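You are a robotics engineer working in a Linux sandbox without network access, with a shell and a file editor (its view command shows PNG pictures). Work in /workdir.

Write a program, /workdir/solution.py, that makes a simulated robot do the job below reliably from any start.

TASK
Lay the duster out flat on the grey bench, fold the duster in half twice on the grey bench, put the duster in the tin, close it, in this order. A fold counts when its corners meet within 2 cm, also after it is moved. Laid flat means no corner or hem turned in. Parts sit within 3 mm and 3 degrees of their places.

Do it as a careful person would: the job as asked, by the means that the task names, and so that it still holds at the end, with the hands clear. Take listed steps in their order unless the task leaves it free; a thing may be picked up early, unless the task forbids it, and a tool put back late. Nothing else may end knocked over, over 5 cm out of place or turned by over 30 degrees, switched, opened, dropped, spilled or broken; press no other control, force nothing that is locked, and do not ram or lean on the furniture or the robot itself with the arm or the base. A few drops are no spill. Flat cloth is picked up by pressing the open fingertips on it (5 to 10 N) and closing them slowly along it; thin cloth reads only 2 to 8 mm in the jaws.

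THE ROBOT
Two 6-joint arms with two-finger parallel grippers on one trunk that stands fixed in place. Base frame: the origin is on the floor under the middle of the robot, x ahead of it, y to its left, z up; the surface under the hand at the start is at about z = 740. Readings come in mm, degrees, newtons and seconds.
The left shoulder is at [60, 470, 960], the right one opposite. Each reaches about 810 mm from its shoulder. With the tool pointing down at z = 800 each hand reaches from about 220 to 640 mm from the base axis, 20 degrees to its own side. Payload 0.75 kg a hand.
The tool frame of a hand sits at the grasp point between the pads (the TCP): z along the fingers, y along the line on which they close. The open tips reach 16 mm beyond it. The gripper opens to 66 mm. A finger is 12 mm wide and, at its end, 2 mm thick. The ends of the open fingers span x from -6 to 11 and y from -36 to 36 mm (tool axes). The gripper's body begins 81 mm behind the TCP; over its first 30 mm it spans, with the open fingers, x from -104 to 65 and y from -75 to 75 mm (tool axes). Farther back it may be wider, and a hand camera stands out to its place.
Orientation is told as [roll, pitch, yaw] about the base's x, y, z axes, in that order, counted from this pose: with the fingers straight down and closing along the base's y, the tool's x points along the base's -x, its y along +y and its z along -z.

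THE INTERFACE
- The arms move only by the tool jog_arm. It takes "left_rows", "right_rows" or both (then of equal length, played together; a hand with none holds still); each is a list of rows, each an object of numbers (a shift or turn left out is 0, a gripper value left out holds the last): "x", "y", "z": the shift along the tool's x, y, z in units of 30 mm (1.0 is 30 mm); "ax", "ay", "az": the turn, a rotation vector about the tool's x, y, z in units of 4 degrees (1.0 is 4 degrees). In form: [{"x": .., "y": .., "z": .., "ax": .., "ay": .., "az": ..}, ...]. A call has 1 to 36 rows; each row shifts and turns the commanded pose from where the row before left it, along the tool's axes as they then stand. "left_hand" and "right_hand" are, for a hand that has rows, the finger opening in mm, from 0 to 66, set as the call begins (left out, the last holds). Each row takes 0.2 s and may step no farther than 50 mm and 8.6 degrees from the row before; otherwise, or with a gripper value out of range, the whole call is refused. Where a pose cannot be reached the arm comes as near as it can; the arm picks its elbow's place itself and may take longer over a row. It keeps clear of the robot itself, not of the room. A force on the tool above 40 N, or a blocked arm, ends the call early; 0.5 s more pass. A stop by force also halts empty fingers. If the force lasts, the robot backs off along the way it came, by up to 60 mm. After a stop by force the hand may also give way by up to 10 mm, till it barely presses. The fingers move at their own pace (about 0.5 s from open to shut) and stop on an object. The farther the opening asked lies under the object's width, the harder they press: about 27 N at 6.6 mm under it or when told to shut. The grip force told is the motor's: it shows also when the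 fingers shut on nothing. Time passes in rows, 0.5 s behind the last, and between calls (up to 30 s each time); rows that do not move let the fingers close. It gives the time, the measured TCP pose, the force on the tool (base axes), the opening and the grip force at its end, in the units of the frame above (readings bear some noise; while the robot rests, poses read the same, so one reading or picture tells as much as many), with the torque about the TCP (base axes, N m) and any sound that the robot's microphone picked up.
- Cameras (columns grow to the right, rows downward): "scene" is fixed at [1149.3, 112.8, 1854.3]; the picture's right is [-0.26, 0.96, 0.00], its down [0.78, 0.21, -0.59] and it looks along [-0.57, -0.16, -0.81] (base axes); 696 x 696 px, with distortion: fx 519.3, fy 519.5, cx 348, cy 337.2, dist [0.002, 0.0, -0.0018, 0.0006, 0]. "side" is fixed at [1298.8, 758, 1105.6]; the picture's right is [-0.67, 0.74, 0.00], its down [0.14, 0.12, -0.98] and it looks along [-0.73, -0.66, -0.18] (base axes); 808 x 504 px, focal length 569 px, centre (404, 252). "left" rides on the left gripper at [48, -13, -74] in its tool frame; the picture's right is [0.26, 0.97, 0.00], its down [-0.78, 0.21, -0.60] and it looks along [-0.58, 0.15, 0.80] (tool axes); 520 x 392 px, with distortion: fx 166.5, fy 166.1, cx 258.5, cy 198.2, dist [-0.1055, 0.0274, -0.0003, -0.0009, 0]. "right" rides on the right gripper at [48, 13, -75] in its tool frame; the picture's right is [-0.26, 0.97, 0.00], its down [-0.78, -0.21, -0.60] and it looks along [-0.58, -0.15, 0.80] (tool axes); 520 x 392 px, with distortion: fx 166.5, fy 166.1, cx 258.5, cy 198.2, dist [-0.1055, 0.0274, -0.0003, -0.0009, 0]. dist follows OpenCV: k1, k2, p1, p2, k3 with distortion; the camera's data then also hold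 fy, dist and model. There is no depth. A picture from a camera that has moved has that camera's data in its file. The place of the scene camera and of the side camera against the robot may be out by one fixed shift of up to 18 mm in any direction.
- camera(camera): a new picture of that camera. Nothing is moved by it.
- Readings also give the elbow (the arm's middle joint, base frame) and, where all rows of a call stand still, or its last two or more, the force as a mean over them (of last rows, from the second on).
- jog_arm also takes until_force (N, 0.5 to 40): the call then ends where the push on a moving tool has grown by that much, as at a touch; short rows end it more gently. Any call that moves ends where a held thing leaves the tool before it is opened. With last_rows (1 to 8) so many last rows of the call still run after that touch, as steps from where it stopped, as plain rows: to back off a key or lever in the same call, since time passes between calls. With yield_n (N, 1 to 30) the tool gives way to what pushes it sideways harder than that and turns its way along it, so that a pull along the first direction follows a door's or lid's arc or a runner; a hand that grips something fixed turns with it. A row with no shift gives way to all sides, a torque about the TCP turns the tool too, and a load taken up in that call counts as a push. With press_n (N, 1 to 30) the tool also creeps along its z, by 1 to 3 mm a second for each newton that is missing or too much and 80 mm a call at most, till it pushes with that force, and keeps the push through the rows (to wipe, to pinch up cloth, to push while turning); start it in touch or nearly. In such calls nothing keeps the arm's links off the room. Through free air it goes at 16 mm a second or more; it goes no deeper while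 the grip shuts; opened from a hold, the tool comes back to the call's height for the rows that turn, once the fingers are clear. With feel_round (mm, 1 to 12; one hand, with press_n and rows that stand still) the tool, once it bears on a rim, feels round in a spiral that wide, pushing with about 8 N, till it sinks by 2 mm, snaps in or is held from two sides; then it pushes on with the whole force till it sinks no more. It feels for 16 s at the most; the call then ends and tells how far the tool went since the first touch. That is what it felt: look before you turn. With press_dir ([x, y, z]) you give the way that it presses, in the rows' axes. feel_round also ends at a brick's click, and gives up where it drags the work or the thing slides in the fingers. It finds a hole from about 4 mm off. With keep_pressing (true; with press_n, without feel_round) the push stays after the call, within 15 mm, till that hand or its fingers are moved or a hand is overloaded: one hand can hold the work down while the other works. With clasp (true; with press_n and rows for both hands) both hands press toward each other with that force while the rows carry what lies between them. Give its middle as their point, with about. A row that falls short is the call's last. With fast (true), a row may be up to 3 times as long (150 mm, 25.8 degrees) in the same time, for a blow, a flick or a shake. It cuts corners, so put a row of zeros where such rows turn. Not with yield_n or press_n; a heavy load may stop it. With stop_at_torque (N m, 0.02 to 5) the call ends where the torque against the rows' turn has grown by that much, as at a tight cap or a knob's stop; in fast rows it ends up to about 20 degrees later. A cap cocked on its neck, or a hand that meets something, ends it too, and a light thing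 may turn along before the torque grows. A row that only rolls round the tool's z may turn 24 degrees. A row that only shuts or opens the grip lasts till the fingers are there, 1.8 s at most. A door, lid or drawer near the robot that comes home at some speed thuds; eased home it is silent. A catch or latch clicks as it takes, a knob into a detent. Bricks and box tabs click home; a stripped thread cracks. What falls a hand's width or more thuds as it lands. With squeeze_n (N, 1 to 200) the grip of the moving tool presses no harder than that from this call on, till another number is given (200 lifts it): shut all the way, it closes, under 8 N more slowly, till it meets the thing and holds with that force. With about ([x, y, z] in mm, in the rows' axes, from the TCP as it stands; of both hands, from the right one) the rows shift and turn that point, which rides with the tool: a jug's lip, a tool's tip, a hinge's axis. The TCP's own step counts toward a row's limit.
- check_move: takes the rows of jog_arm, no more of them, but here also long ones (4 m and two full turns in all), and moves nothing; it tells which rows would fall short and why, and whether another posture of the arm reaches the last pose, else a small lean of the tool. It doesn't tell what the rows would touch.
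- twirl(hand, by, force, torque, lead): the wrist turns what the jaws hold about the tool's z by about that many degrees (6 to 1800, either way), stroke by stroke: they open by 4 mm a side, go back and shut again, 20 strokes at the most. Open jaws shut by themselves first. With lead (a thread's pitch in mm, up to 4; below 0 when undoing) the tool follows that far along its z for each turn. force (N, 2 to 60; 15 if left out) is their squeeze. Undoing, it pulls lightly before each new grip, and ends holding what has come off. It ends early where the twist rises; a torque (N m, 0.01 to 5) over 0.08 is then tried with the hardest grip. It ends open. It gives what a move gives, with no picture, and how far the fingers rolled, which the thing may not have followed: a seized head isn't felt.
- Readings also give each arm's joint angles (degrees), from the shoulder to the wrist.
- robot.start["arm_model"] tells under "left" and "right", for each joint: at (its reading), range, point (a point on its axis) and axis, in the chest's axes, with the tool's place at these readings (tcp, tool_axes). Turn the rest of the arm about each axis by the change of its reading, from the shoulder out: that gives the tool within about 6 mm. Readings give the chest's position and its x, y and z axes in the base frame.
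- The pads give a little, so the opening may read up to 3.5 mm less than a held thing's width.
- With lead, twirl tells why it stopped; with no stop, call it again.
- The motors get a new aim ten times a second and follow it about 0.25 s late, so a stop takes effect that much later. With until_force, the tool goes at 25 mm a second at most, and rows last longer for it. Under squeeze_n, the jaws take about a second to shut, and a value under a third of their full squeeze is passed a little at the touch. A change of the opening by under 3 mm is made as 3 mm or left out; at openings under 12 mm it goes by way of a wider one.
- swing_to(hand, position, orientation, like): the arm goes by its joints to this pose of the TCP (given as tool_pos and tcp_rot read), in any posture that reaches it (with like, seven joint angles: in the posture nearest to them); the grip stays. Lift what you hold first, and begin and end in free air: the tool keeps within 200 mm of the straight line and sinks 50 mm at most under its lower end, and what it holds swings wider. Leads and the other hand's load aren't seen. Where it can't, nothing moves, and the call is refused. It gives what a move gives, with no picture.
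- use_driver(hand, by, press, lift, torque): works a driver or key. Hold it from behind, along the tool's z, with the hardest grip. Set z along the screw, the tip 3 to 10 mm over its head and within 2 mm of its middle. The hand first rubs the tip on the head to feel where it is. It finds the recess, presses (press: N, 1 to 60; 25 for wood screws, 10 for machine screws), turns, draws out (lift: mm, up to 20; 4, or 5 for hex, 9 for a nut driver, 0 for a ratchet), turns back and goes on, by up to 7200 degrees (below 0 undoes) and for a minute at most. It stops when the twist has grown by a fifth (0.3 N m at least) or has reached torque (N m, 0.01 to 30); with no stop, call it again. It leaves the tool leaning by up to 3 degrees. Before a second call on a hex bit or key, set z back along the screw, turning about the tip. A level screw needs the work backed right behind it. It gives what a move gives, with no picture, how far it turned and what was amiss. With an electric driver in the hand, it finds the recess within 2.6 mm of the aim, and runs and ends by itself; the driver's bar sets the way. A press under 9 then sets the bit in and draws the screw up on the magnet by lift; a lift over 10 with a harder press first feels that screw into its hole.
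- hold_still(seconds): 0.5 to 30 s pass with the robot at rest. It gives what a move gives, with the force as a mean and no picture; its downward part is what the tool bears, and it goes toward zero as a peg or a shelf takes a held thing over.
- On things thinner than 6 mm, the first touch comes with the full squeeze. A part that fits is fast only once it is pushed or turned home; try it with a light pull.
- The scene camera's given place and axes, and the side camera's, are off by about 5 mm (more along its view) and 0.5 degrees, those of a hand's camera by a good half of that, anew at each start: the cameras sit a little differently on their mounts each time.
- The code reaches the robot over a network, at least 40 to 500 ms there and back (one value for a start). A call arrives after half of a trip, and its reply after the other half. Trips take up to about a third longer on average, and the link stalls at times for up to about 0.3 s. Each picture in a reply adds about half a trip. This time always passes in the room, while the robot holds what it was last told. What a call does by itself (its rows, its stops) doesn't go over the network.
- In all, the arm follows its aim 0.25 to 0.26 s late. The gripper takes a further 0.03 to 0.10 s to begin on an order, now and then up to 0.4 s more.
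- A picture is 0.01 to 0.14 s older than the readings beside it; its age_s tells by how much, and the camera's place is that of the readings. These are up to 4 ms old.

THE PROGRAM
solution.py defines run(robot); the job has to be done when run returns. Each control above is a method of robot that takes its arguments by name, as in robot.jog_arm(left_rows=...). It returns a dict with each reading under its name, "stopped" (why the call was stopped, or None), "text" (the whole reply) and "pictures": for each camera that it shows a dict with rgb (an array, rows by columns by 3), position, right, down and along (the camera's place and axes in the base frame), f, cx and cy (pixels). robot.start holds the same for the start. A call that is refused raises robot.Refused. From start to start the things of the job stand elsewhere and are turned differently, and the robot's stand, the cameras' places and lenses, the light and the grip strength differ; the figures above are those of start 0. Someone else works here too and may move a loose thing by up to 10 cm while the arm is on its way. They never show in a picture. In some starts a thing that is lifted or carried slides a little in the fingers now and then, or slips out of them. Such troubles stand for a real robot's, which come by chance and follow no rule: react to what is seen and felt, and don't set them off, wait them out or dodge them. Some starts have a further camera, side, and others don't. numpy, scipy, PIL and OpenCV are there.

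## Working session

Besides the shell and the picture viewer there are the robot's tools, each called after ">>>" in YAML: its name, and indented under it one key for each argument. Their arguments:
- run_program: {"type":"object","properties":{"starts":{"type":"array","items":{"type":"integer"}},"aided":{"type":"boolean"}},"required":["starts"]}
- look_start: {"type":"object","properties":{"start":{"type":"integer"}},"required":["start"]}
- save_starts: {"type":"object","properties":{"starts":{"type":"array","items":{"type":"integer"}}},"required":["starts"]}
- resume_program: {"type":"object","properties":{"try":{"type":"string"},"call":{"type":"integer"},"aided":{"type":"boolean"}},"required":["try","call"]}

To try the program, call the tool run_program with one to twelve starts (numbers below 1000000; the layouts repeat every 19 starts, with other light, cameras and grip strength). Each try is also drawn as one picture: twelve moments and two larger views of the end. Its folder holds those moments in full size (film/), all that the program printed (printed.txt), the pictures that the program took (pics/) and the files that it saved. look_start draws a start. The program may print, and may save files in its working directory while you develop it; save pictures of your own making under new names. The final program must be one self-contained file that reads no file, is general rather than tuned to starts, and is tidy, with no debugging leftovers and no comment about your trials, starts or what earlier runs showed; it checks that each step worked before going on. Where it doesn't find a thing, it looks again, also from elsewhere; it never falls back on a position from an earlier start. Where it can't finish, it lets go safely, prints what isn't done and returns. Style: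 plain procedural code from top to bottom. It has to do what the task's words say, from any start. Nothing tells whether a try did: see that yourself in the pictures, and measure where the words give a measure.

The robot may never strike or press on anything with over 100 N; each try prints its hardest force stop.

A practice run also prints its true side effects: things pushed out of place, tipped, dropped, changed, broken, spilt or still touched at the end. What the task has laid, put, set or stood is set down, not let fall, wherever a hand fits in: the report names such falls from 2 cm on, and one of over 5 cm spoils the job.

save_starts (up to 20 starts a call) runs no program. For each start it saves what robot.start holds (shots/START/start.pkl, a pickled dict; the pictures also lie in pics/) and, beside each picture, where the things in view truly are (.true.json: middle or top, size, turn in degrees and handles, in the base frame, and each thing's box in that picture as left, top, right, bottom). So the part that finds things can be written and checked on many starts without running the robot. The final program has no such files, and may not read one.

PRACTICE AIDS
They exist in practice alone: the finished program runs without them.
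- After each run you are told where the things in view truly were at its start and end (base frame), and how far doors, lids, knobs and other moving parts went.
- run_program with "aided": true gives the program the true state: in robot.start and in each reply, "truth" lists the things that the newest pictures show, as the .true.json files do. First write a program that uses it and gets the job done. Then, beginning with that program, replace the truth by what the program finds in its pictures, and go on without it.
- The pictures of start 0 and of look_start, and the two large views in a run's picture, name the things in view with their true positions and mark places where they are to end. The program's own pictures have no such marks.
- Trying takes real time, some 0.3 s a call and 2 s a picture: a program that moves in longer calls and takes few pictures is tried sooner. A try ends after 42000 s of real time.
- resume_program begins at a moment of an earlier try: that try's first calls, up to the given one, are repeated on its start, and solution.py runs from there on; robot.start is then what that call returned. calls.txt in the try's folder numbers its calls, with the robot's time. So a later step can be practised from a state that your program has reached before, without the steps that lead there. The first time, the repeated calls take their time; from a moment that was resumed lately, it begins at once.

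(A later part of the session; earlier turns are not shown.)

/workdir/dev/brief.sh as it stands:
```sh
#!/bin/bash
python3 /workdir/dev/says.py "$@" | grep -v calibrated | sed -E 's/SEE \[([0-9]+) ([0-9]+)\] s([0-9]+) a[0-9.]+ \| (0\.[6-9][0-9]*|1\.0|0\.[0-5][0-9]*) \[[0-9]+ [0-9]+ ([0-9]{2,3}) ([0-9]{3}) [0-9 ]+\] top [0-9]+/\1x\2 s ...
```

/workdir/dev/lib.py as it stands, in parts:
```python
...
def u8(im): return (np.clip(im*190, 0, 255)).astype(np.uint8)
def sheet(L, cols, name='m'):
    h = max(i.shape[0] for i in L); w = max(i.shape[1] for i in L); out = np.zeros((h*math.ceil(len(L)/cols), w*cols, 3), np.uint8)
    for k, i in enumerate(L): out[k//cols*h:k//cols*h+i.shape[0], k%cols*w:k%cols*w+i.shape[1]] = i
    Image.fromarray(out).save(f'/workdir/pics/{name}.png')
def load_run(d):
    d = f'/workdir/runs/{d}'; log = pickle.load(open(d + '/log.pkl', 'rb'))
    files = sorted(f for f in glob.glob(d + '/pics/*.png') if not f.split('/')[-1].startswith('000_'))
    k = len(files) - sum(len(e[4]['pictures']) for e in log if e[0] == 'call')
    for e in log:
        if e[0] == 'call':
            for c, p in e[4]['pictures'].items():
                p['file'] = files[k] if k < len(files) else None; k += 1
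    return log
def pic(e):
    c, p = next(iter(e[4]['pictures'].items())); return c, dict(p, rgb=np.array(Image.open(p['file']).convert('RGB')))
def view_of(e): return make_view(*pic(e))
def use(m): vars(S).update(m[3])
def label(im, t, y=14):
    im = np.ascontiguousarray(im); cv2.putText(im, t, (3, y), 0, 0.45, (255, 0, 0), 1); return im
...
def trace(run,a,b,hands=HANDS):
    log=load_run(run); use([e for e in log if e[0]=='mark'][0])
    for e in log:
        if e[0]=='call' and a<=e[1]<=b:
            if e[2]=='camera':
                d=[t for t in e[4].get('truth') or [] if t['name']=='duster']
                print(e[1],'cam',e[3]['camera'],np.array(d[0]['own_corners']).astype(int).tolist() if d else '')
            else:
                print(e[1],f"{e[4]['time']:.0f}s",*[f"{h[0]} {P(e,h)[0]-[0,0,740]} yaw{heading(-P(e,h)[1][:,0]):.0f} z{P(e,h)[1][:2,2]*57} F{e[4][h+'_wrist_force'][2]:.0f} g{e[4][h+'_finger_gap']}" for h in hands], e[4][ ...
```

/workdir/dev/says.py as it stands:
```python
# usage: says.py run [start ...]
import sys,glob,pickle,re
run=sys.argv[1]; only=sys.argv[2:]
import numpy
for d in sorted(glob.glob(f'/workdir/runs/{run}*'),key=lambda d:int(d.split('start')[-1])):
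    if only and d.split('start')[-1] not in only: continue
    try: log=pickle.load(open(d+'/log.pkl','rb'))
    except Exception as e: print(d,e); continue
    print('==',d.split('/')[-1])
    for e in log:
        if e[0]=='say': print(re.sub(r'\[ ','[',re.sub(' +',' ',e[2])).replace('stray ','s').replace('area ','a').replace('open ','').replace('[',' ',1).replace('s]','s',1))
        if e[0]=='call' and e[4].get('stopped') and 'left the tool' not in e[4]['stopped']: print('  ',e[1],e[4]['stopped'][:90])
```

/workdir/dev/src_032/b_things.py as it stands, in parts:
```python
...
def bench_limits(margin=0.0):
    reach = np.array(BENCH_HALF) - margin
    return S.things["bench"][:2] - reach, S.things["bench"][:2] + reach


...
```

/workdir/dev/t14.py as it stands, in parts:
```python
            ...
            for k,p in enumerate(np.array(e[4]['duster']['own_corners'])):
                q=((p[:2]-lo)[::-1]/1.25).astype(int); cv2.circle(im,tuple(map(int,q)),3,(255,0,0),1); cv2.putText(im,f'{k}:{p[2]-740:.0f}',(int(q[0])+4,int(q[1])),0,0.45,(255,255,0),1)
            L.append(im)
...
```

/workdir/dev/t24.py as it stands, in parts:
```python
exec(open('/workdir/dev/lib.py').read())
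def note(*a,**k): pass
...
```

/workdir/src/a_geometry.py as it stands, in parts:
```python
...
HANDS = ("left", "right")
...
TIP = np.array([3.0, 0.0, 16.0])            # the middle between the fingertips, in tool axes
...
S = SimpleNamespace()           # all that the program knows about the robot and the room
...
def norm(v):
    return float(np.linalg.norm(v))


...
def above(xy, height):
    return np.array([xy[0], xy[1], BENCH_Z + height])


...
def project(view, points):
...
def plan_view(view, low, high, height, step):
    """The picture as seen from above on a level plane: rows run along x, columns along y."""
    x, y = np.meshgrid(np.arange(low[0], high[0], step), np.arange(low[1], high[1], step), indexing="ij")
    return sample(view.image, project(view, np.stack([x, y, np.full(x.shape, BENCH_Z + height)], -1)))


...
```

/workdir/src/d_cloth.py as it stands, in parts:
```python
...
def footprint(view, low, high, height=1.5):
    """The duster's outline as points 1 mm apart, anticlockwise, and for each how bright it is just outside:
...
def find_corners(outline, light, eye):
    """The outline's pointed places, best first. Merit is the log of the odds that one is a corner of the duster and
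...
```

```bash
cd /workdir; dev/brief.sh 035
```

```text
== 035_start0
 34 lid moved False [-29 -155.2]; 46 lid moved True [-3 -1.2]; 47 227x109 s65 =0.34;pair 180 r c3/10 l c0/35;taut 199; 78 179x199 s34 =0.62;pair 180 r c3/26 l c0/17;taut 174; 112 213x233 s84 =0.73;pair 0 l c1/19 r c2/8;taut 204; 139 225x238 s50 =0.91;smooth 319 276; 149 225x231 s20 =0.92;smooth 301 309; 159 230x234 s21 =0.94;smooth 332 307; 169 233x234 s11 =0.95;pair 180 r c3/12 l c0/11;taut 209; 196 231x238 s12 =0.97;pair 180 r c3/9 l c0/8;taut 215; 230 226x237 s22 =0.95;pair 180 r c3/8 l c0/16;taut 214; 265 223x238 s34 =0.89;pair 180 r c3/10 l c0/30;taut 201; 298 203x238 s32 =0.86;pair 0 l c1/14 r c2/6;pinch [0.0, 1.9];taut 211; 334 202x238 s25 =0.85;smooth 321 293; 344 205x230 s13 =0.83;smooth 300 311; 353 223x231 s21 =0.88;pair 180 r c3/9 l c0/7;taut 205; 385 195x238 s13 =0.83;smooth 311 295; 395 208x235 s7 =0.89;smooth 302 323; 404 209x236 s6 =0.91;smooth 323 308; 414 209x234 s5 =0.91;pair 180 r c3/10 l c0/10;
== 035_start1
 36 lid moved True [-2 -1. ]; 37 114x259 s77 =0.33;pair 180 r c2/3 l c0/5;taut 312; 71 129x252 s72 =0.45;pair 0 l c0/77 r c2/10;pinch [2.9, 0.0];pinch [0.0]; 106 128x262 s84 =0.45;pair 180 r c2/7 l c0/28;taut 258; 146 142x254 s82 =0;pair 180 r c2/12 l c0/22;taut 216; 173 144x280 s95 =0.52;pair 0 l c0/41 r c1/19;taut 192;   194 stopped in row 1 (left hand): the force on the tool passed its limit at 40 N (the readings; 200 184x229 s44 =0.69;pair 180 r c2/5 l c3/1;taut 210; 233 228x238 s34 =0.93;pair 180 r c2/5 l c3/3;taut 224; 264 228x239 s40 =0.88;pair 180 r c2/40 l c3/2;taut 215; 292 222x240 s61 =0.82;pair 0 l c0/7 r c1/3;taut 217; 316 200x232 s13 =0.81;pair 180 r c2/17 l c3/19;taut 212; 344 206x239 s9 =0.88;smooth 311 304; 354 200x231 s15 =0.84;smooth 291 323; 363 213x236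 s10 =0;smooth 324 307;
== 035_start3
 36 lid moved True [-1. -1.9]; 37 245x132 s51 =0.43;pair 180 r c2/53 l c0/12;taut 241; 72 144x268 s81 =0;pair 0 l c0/10 r c1/8;taut 179; 103 229x193 s41 =0;pair 180 r c2/32 l c3/9;taut 166; 137 227x185 s28 =0.77;pair 0 l c0/2 r c1/45;taut 172; 171 225x194 s44 =0.82;smooth 278 281; 181 220x177 s14 =0.74;pair 0 l c1/38 r c2/31;taut 180; 207 196x235 s49 =0.69;pair 180 r c3/17 l c0/12;taut 215; 239 230x231 s52 =0.87;pair 180 r c3/26 l c0/13;taut 210; 270 233x234 s55 =0.85;smooth 327 275; 280 182x224 s26 =0;smooth 299 293; 290 199x225 s35 =0.79;pair 0 l c1/9 r c2/17;taut 206; 325 223x234 s16 =0.91;smooth 324 302; 335 229x236 s8 =0.97;smooth 323 324; 345 231x233 s11 =0.98;smooth 333 316; 355 230x236 s10 =1;pair 180 r c3/15 l c0/12;taut 214; 387 207x237 s26 =0.89;smooth 315 317; 397 209x235 s22 =0.91;smooth 324 314; 407 212x236 s14 =0.93;pair 180 r c3/19 l c0/12;
== 035_start5
 38 lid moved True [2 -2.5]; 39 120x255 s46 =0.31;pair 180 r c2/10 l c0/10;taut 314; 75 119x281 s89 =0.43;pair 180 r c2/11 l c0/9;pinch [0.0, 2.4];taut 292; 117 131x256 s80 =0.48;pair 0 l c0/10 r c3/3;pinch [0.0, 2.5];taut 156; 153 276x133 s90 =0.49;pair 180 r c2/24 l c0/27;taut 250; 188 195x105 s64 =0.33;pair 0 l c0/19 r c2/18;taut 214; 227 88x254 s57 =0.29;pair 180 r c2/21 l c0/30;taut 245; 253 195x228 s122 =0.55;pair 0 l c0/11 r c1/32;taut 221; 281 221x230 s30 =0;pair 0 l c0/10 r c1/33;taut 178; 306 222x231 s30 =0.97;pair 180 r c2/13 l c3/34;pinch [1.8, 0.0];taut 182; 347 221x232 s25 =0.94;pair 0 l c0/7 r c1/6;taut 210;
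== 035_start9
 31 closely left lid [-0 2 0.1] 13; 37 lid moved True [-2. -3.1]; 38 259x114 s56 =0.36;pair 180 r c3/10 l c0/43;taut 204; 73 230x230 s12 =0.95;smooth 324 308; 88 235x237 s6 =1; 106 122x239 s12 =0.51; 134 ridge [344. 36 -0 119 165. ] 166 [4 6 160 162 166 168]; 147 [115 116] s25 0.28 [1 6 9 10 14 14] top 15; 153 [114 115] s28 0.28 [1 6 9 10 14 14] top 15;pair 0 l c0/7 r c3/144;taut 88; 183 99x209 s34 =0.39;pair 180 r c3/12 l c1/5;taut 225; 218 165x213 s66 =0.53;pair 180 r c3/9 l c0/3;taut 188; 252 157x237 s59 =0.53;pair 0 l c2/6 r c3/11;taut 209; 289 231x237 s14 =0.98;smooth 319 328; 299 225x236 s10 =0.97;smooth 323 323; 309 225x234 s9 =0.96;pair 180 r c0/10 l c1/10;taut 213; 337 212x239 s14 =0.94;smooth 317 315; 347 212x239 s10 =0.93;smooth 311 325; 356 210x236 s17 =0.91;pair 180 r c0/12 l c1/13;taut 224; 389 234x237 s8 =1;pair 180 r c0/10 l c1/13;taut 215; 422 216x240 s5 =0.99;smooth 321 317;
== 035_start12
 38 lid moved True [-4 -7.3]; 39 247x131 s56 =0.43;pair 180 r c3/10 l c0/7;taut 205; 72 236x237 s12 =0.99;smooth 337 316; 82 237x240 s5 =1; 110 128x240 s8 =0.51; 135 ridge [345 40 3 124 151.9] 157 [2 9 137 139 146 148]; 147 117x150 s10 =0.35;pair 180 r c2/7 l c0/11;taut 205; 191 121x235 s28 =0.46;pair 0 l c1/127 r c2/82;taut 214; 217 113x229 s38 =0.46;pair 180 r c2/7 l c1/13;taut 220; 244 116x240 s10 =0.51;pair 180 r c2/11 l c1/13;taut 317; 283 126x276 s97 =0.42;pair 0 l c1/9 r c2/8;pinch [2.2, 0.0];taut 135;   323 stopped in row 1 (left hand): the force on the tool passed its limit at 40 N (the readings; 329 131x290 s86 =0.44;pair 0 l c1/10 r c2/17;taut 160; 355 124x310 s83 =0.46;pair 180 r c2/8 l c0/10;taut 314; 386 132x306 s108 =0.46;pair 0 l c1/6 r c2/16;
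== 035_start13
 31 closely left lid [0 0 0. ] 13; 37 lid moved True [-2. -5.9]; 38 210x146 s95 =0.39;pair 180 r c2/12 l c3/11;taut 180; 72 205x181 s47 =0.62;pair 0 l c0/8 r c1/43;taut 176; 101 228x193 s61 =0.69;pair 180 r c2/21 l c0/10;taut 273; 135 113x249 s73 =0.41;pair 180 r c2/31 l c0/16;taut 266; 171 132x303 s96 =0;pair 0 l c0/14 r c3/9;taut 199; 201 234x238 s71 =0.83;pair 180 r c2/11 l c1/50;taut 187; 236 239x197 s55 =0;pair 0 l c3/11 r c2/12;taut 213; 264 185x236 s22 =0.79;pair 180 r c1/15 l c0/13;taut 215; 288 220x232 s26 =0.92;pair 0 l c3/12 r c2/6;taut 217; 318 213x238 s7 =0.92;smooth 313 307; 328 210x235 s6 =0;smooth 305 321; 336 210x233 s6 =0;pair 180 r c1/7 l c0/9;taut 215; 364 178x236 s35 =0.78;pair 0 l c3/24 r c2/25;taut 211;   383 stopped in row 1 (right hand): the force on the tool passed its limit at 40 N (the reading;
== 035_start14
 27 closely left lid [18 -4 -3.5] 8; 31 lid moved False [87 -155.8]; 38 closely left lid [-3 1 -0.8] 14; 44 lid moved True [-3 -2.8]; 45 108x232 s50 =0.32;pair 0 l c0/24 r c2/77;taut 237;   82 stopped in row 1 (left hand): the arm was blocked (hand on the robot's body); the commande; 84 164x270 s66 =0.56;pair 180 r c2/1 l c1/6;taut 220; 112 235x240 s11 =1;smooth 324 338; 122 238x240 s4 =1; 145 117x242 s14 =0.53; 160 ridge [356 39 1 121 152.8] 156 [1 2 145 146 147 148]; 174 115x151 s14 =0.32;pair 180 r c2/1 l c0/3;taut 215; 216 178x241 s83 =0.56;pair 0 l c3/16 r c2/4;taut 193; 250 233x238 s7 =1; 276 114x240 s5 =0.52; 292 ridge [354 41 2 121 161.6] 163 [2 7 155 156 157 158]; 305 114x159 s14 =0.35;pair 0 l c0/110 r c2/114;taut 186; 335 136x238 s25 =0;pair 180 r c2/3 l c3/10;taut 212; 364 163x235 s77 =0.51;pair 180 r c1/20 l c0/9;taut 227; 389 200x236 s54 =0.81;pair 0 l c3/14 r c2/12;taut 204;
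== 035_start15
 32 closely left lid [0 0 -1. ] 14; 38 lid moved True [0 -4.9]; 39 226x122 s40 =0.38;pair 180 r c3/3 l c0/4;taut 215; 71 209x235 s23 =0;pair 180 r c3/4 l c0/15;taut 198; 104 200x234 s18 =0.82;pair 0 l c2/4 r c3/12;taut 186; 136 233x206 s16 =0.87;pair 180 r c0/15 l c1/17;taut 147; 167 234x197 s21 =0.82;pair 0 l c1/19 r c2/2;pinch [1.9, 0.0];pinch [0.0]; 196 234x207 s24 =0.84;pair 0 l c2/4 r c3/19;taut 192; 229 215x214 s30 =0.81;pair 0 l c2/3 r c3/18;taut 191; 256 237x217 s13 =0.92;smooth 314 308; 265 231x206 s10 =0.87;smooth 300 325; 274 234x216 s8 =0.92;pair 180 r c0/15 l c1/6;taut 192; 308 212x215 s20 =0.77;smooth 287 301; 323 230x211 s9 =0.89;smooth 321 300; 333 235x211 s7 =0;smooth 308 323; 343 234x214 s6 =0;smooth 322 307; 358 235x212 s7 =0;pair 0 l c2/3 r c3/18;taut 189;
== 035_start16
 36 lid moved True [-1 -3.3]; 37 238x152 s61 =0.43;pair 180 r c3/4 l c0/6;taut 201; 68 234x237 s103 =0.98;pair 0 l c1/8 r c2/8;taut 207; 102 234x236 s22 =0.97;pair 180 r c3/25 l c0/21;taut 209; 129 185x239 s11 =0.82;smooth 302 296; 139 172x231 s19 =0.74;pair 0 l c1/12 r c2/16;taut 190; 168 194x235 s23 =0.81;pair 180 r c3/46 l c0/17;taut 187; 193 197x237 s29 =0.86;pair 0 l c1/21 r c2/7;taut 201; 221 186x239 s18 =0.81;pair 0 l c1/8 r c2/6;taut 191; 249 188x241 s38 =0.77;pair 180 r c3/82 l c0/18;taut 197; 278 90x239 s14 =0.69;pair 180 r c2/99 l c0/7;taut 215; 304 157x237 s33 =0.67;pair 180 r c2/74 l c1/77;taut 219; 332 155x237 s32 =0.68;pair 180 r c2/32 l c1/81;taut 231; 359 200x231 s43 =0.76;pair 0 l c0/4 r c3/37;taut 186; 393 236x236 s14 =0.99;pair 180 r c2/4 l c1/10;
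== 035_start17
 30 closely left lid [-0 1 -0.1] 15; 36 lid moved True [3 1.4]; 37 205x147 s60 =0.35;pair 180 r c2/9 l c3/10;taut 184; 70 222x214 s32 =0.78;pair 0 l c3/10 r c0/10;taut 217; 100 229x234 s21 =0.99;pair 180 r c1/7 l c2/11;taut 203; 129 221x227 s56 =0.95;smooth 322 313; 139 232x236 s5 =1; 159 115x235 s11 =0.51; 171 ridge [352 36 -3 122 160.6] 163 [4 6 152 155 157 160]; 185 116x154 s9 =0.36;pair 180 r c1/3 l c2/5;taut 214; 227 232x238 s6 =1; 253 113x240 s5 =0.52; 276 ridge [344 41 -3 121 162.9] 166 [7 8 152 159 160 167]; 288 113x159 s11 =0.35;pair 180 r c1/5 l c2/4;taut 226; 328 109x234 s51 =0.44;pair 180 r c1/8 l c2/9;taut 205; 356 233x237 s8 =1;pair 180 r c1/8 l c2/11;taut 214; 389 235x237 s10 =1;pair 180 r c1/8 l c2/10;taut 211; 417 230x236 s10 =0.98;pair 180 r c1/9 l c2/12;
== 035_start18
 27 closely left lid [-0 -0 0.2] 1; 31 lid moved False [84 -284. ]; 45 lid moved True [-3 -10. ]; 46 240x108 s67 =0.33;pair 0 l c0/17 r c2/56;taut 261; 84 151x264 s58 =0.55;pair 180 r c3/2 l c0/5;taut 213; 109 223x235 s13 =0.92;pair 180 r c3/4 l c0/11;taut 206; 140 228x232 s17 =0.95;smooth 308 315; 149 218x229 s11 =0.89;smooth 326 300; 159 239x241 s4 =1; 185 123x241 s8 =0.52; 210 ridge [356 44 1 120. 162.8] 165 [3 3 160 161 162 163]; 224 117x162 s9 =0.37;pair 180 r c3/2 l c0/4;taut 211; 267 119x239 s18 =0.48;pair 0 l c1/79 r c2/112;taut 223; 302 119x249 s25 =0;pair 180 r c3/6 l c0/4;taut 213; 329 109x254 s16 =0;pair 180 r c3/6 l c0/5;taut 232; 363 123x247 s44 =0;pair 180 r c3/6 l c0/6;taut 218; 396 167x249 s71 =0.57;pair 180 r c3/5 l c0/6;
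```

```bash
cd /workdir && cat > dev/sees.py <<'EOF'
# usage: sees.py cols run[:first:last] ...   plan views round the duster at every look
exec(open('dev/lib.py').read())
L=[]; cols=int(sys.argv[1]); W=1500//cols
for spec in sys.argv[2:]:
    run,a,b=(spec.split(':')+['0','99999'])[:3] if ':' not in spec else spec.split(':'); log=load_run(run); prev=''
    for e in log:
        if e[0]=='say' and ('pair' in e[2] or 'smooth' in e[2] or 'drag' in e[2]): prev=' '.join(e[2].split()[2:]).replace('pair ','').replace('.0 ',' ')[:24]
        if e[0]=='mark' and e[2] in('see',) and int(a)<=e[1]<=int(b):
            use(e); c=[x for x in log if x[0]=='call' and x[1]<=e[1] and 'scene' in x[4]['pictures']][-1]; v=view_of(c); st=340/W
            o=footprint(v,*bench_limits(-30.))[0]
            if o is None: continue
            lo=(o.min(0)+o.max(0))/2-170
            im=label(label(u8(plan_view(v,lo,lo+339.9,1.5,st)),f'{run[4:]} {e[1]}'),prev,W-5); prev=''
            if e[4]:
              off=S.things['tin'][:2]-e[4]['tin']['centre'][:2]
              for k,p in enumerate(np.array(e[4]['duster']['own_corners'])):
                q=((p[:2]+off-lo)[::-1]/st).astype(int); cv2.circle(im,tuple(map(int,q)),2,(255,0,0),1); cv2.putText(im,f'{k}'+(f':{p[2]-740:.0f}' if p[2]>744 else ''),(int(q[0])+4,int(q[1])),0,0.4,(0,90,0),1)
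            L.append(im)
sheet(L,cols)
EOF
python3 dev/sees.py 8 035_start0:130:420 035_start9:280:430 035_start15:60:260 035_start16:60:230 035_start17:350:420
```

```text
(no output)
```

View /workdir/pics/m.png

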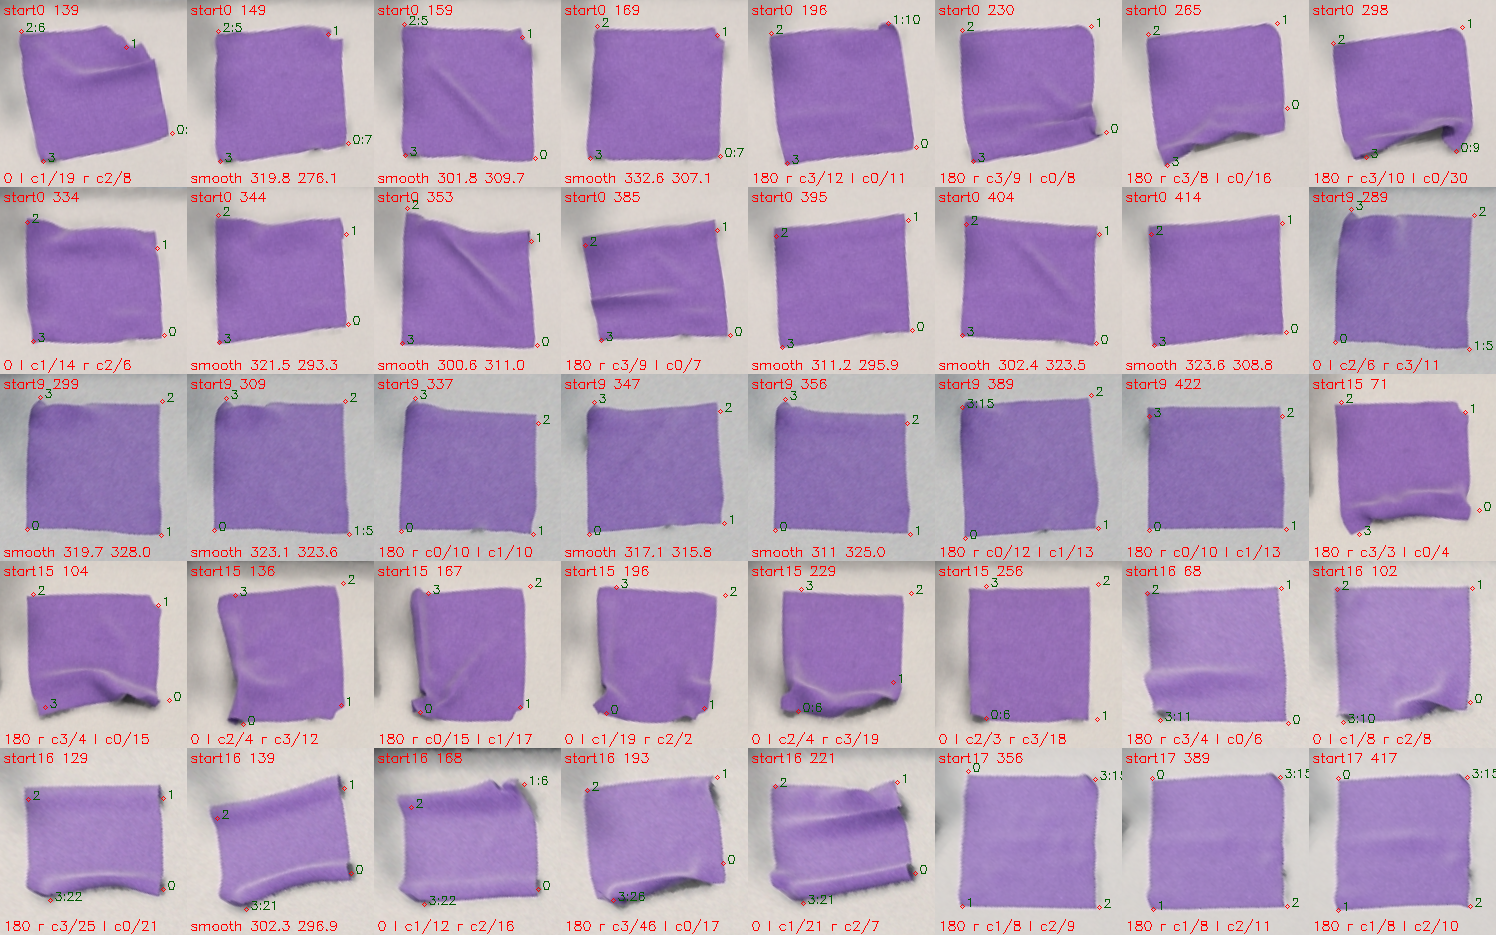

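```bash
cd /workdir && cat > dev/close.py <<'EOF'
# usage: close.py cols run:first:last[:cam] -> enlarged middle of the hand pictures
exec(open('/workdir/dev/lib.py').read())
cols=int(sys.argv[1]); L=[]; W=1500//cols
for spec in sys.argv[2:]:
    run,a,b=spec.split(':')[:3]; only=spec.split(':')[3:] or HANDS; log=load_run(run); use([e for e in log if e[0]=='mark'][0])
    for e in log:
        if e[0]=='call' and e[2]=='camera' and int(a)<=e[1]<=int(b) and e[3]['camera'] in only:
            c,p=pic(e); rgb=p['rgb']; v=view_of(e); tip=v.tcp+v.tool@TIP; q=project(v,above(tip,0)).astype(int); r=55
            crop=rgb[max(0,q[1]-r):q[1]+r,max(0,q[0]-r):q[0]+r]
            L.append(label(cv2.resize(crop,(W,W),interpolation=cv2.INTER_CUBIC),f'{run[4:]} {e[1]} {c}'))
sheet(L,cols)
EOF
python3 dev/close.py 6 035_start0:298:303 035_start0:265:270 035_start15:136:141 035_start15:167:172 035_start15:196:201 035_start15:274:279 035_start13:336:341 035_start13:364:369 035_start1:316:321 035_start16:139:144 035_start16:102:107 035_start3:290:295
```

```text
(no output)
```

View /workdir/pics/m.png

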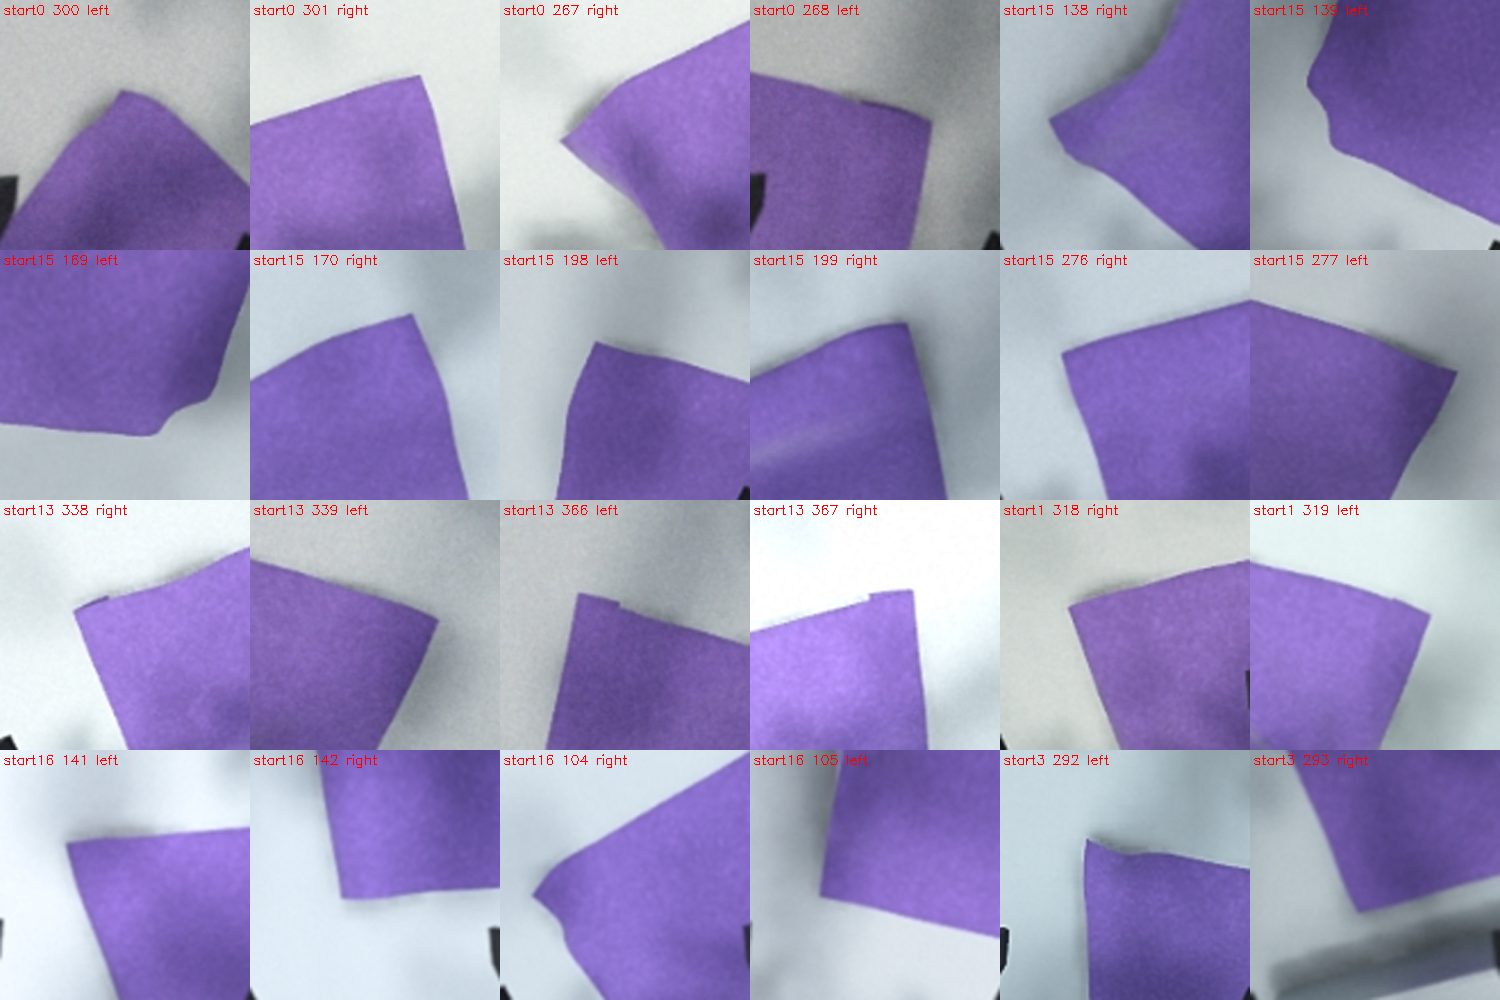

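```bash
cd /workdir && cat > dev/lays.py <<'EOF'
# per lay: which true corners were tucked before and after
exec(open('/workdir/dev/lib.py').read())
import re
def status(log,e):
    use(e); c=[x for x in log if x[0]=='call' and x[1]<=e[1] and 'scene' in x[4]['pictures']][-1]; v=view_of(c)
    o=footprint(v,*bench_limits(-30.))[0]
    if o is None: return None
    D=e[4]['duster']; C=np.array(D['own_corners']); P=C[:,:2]+S.things['tin'][:2]-e[4]['tin']['centre'][:2]
    hull=cv2.convexHull(o.astype(np.float32))
    for _ in range(2):
        near=np.array([o[np.linalg.norm(o-p,axis=1).argmin()] for p in P]); 
    cs=find_corners(o,footprint(v,*bench_limits(-30.))[1],v.place)
    d=np.array([min([norm(c.place-p) for c in cs]+[99]) for p in P])
    return D['lies_open'],d,C[:,2]-740
for r in sys.argv[1:]:
  for d in sorted(glob.glob(f'/workdir/runs/{r}*')):
    log=load_run(d.split('/')[-1]); prev=None; act=''; out=[]
    for e in log:
        if e[0]=='say':
            m=re.search(r'pair (\S+) . c(\d)/(\d+) . c(\d)/(\d+)',e[2])
            if m: act=f"{'>' if m[1][0]=='1' else '<'}{m[2]}{m[4]}"
            elif 'smooth' in e[2]: act='s'
            elif 'drag' in e[2]: act='D'
        if e[0]=='mark' and e[2]=='see':
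            st=status(log,e)
            if st is None: continue
            bad=''.join(str(k) for k in range(4) if st[1][k]>15)
            out.append(f"{act} {st[0]*100:.0f}"+(f"[{bad}]" if bad and st[0]>0.7 else '*' if st[0]>0.7 else '')); act='|'
    print(d[-7:],' '.join(out))
EOF
python3 dev/lays.py 032 035
```

```text
_start0  34 >23 62 <01 62 >23 91[3] s 86[3] s 90[3] s 87[3] <01 94* s 92* s 97* s 93* s 97* D 34 >13 35 >12 51 <30 71[013] >12 88[0] D 28
_start1  33 <32 33 <02 33 >21 60 <12 54 D 39 <02 46 >30 64 <12 77* >30 83[01] D 37 >31 51
start10  38 >23 97* <01 83[0] s 89[02] s 96[02] <01 77[012] >23 100* | 55 | 28
start11  38 >23 76[3] <01 73[013] >23 61 <30 76[123] D 29 <32 29 <32 29 >13 30 <20 30 D 18 D 29 >02 28 >01 31 >31 41
_start2  43 >30 74[0] <12 85[1] >30 84* s 96* s 100* s 100* | 54 | 28 | 28
_start3  43 >23 86* s 71* <01 93* s 89* s 94* s 91* s 96* >23 93* s 88* s 88* s 87* s 89* <01 85[0] D 54 <01 54 >12 42 >13 43 >13 28 D 37 >31 47
_start4  35 >23 71[13] <01 83[13] <01 91[01] >23 99[0] | 52 | 41 <02 49 >20 44 >10 45 >20 33 D 23 >20 59 <01 53
_start5  31 <32 31 <03 31 <32 31 <03 31 D 24 >21 44 >21 50 <02 46 >21 84[2] D 20 >12 20 >31 26 >30 38 <10 49 D 31 <03 54
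_start6  33 >23 91[03] <01 96[02] <01 90[0] >23 95[3] s 93[3] s 95[3] s 94[3] s 95[3] D 31 >22 34 <01 78[0] >23 100[0] s 100[0] | 51 | 28 | 28 | 28
_start7  42 >30 97* s 100* | 51 | 51 >21 56 >30 75[3] <12 86[3] <12 78[123] D 25 >20 46 <03 94[3] s 99[3] s 99[3] >21 97[3] s 98[3]
_start8  41 >23 85[2] s 79* <01 81* >23 90* s 91* s 100* | 50 | 50 >10 88* s 85* s 99* s 100* s 100* | 49 | 31
_start9  36 >30 28 <11 28 D 32 >30 58 <02 61 >30 88[1] <23 89[1] D 28 >31 41 <10 41 <02 38 <02 40 D 22 <32 33 <02 32
_start0  34 >30 62 >30 73[13] <12 91[1] s 92* s 94[1] s 95* >30 97* >30 95[01] >30 89[0] >30 86[3] <12 85[1] s 83[1] s 88[1] >30 83[12] s 89* s 91[2] s 91[12]
_start1  33 >20 45 <02 45 >20 50 >20 52 <01 69 >23 93[1] >23 88[02] >23 82[2] <01 81[3] >23 88[03] s 84* s 90[23]
start12  43 >30 99* s 100* | 51 | 35 >20 46 <12 46 >21 51 >21 42 <12 44 <12 46 >20 46
start13  39 >23 62 <01 69 >20 41 >20 50 <03 83* >21 80[01] <32 79[2] >10 92* <32 92* s 90[0] s 90[0] >10 78[023]
start14  32 <02 56 >21 100* s 100* | 53 | 32 >20 56 <32 100[3] | 52 | 35 <02 50 >23 51 >10 81[1]
start15  38 >30 90[03] >30 82[03] <23 87[023] >01 82[023] <12 84[023] <23 81[0123] <23 92[0123] s 87[0123] s 92[0123] >01 77[0123] s 89[0123] s 90[0123] s 90[0123] s 90[0123]
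start16  43 >30 98[3] <12 97[03] >30 82[123] s 74[123] <12 81[123] >30 86[01] <12 81[3] <12 77[23] >30 69 >20 67 >21 68 >21 76[123] <03 99[13]
start17  35 >23 78[1] <30 99[3] >12 95* s 100* | 51 | 36 >12 100* | 52 | 35 >12 44 >12 100[3] >12 100* >12 98*
start18  33 <02 55 >30 92[1] >30 95[2] s 89[2] s 100* | 52 | 37 >30 48 <12 50 >30 50 >30 50 >30 57
_start3  43 >20 50 <01 80[02] >23 77[012] <01 82[012] s 74[0123] <12 69 >30 87[13] >30 85[13] s 80[3] s 79[3] <12 91* s 97[1] s 98[1] s 100* >30 89* s 91* s 93[2]
_start5  31 >20 43 >20 48 <03 49 >20 33 <02 29 >20 55 <01 90[013] <01 97[03] >23 94[3]
_start9  36 >30 95* s 100* | 51 | 28 | 28 <03 39 >31 53 >30 53 <23 98* s 97* s 96* >01 94[2] s 93[2] s 91[2] >01 100[3] >01 99[2]
```

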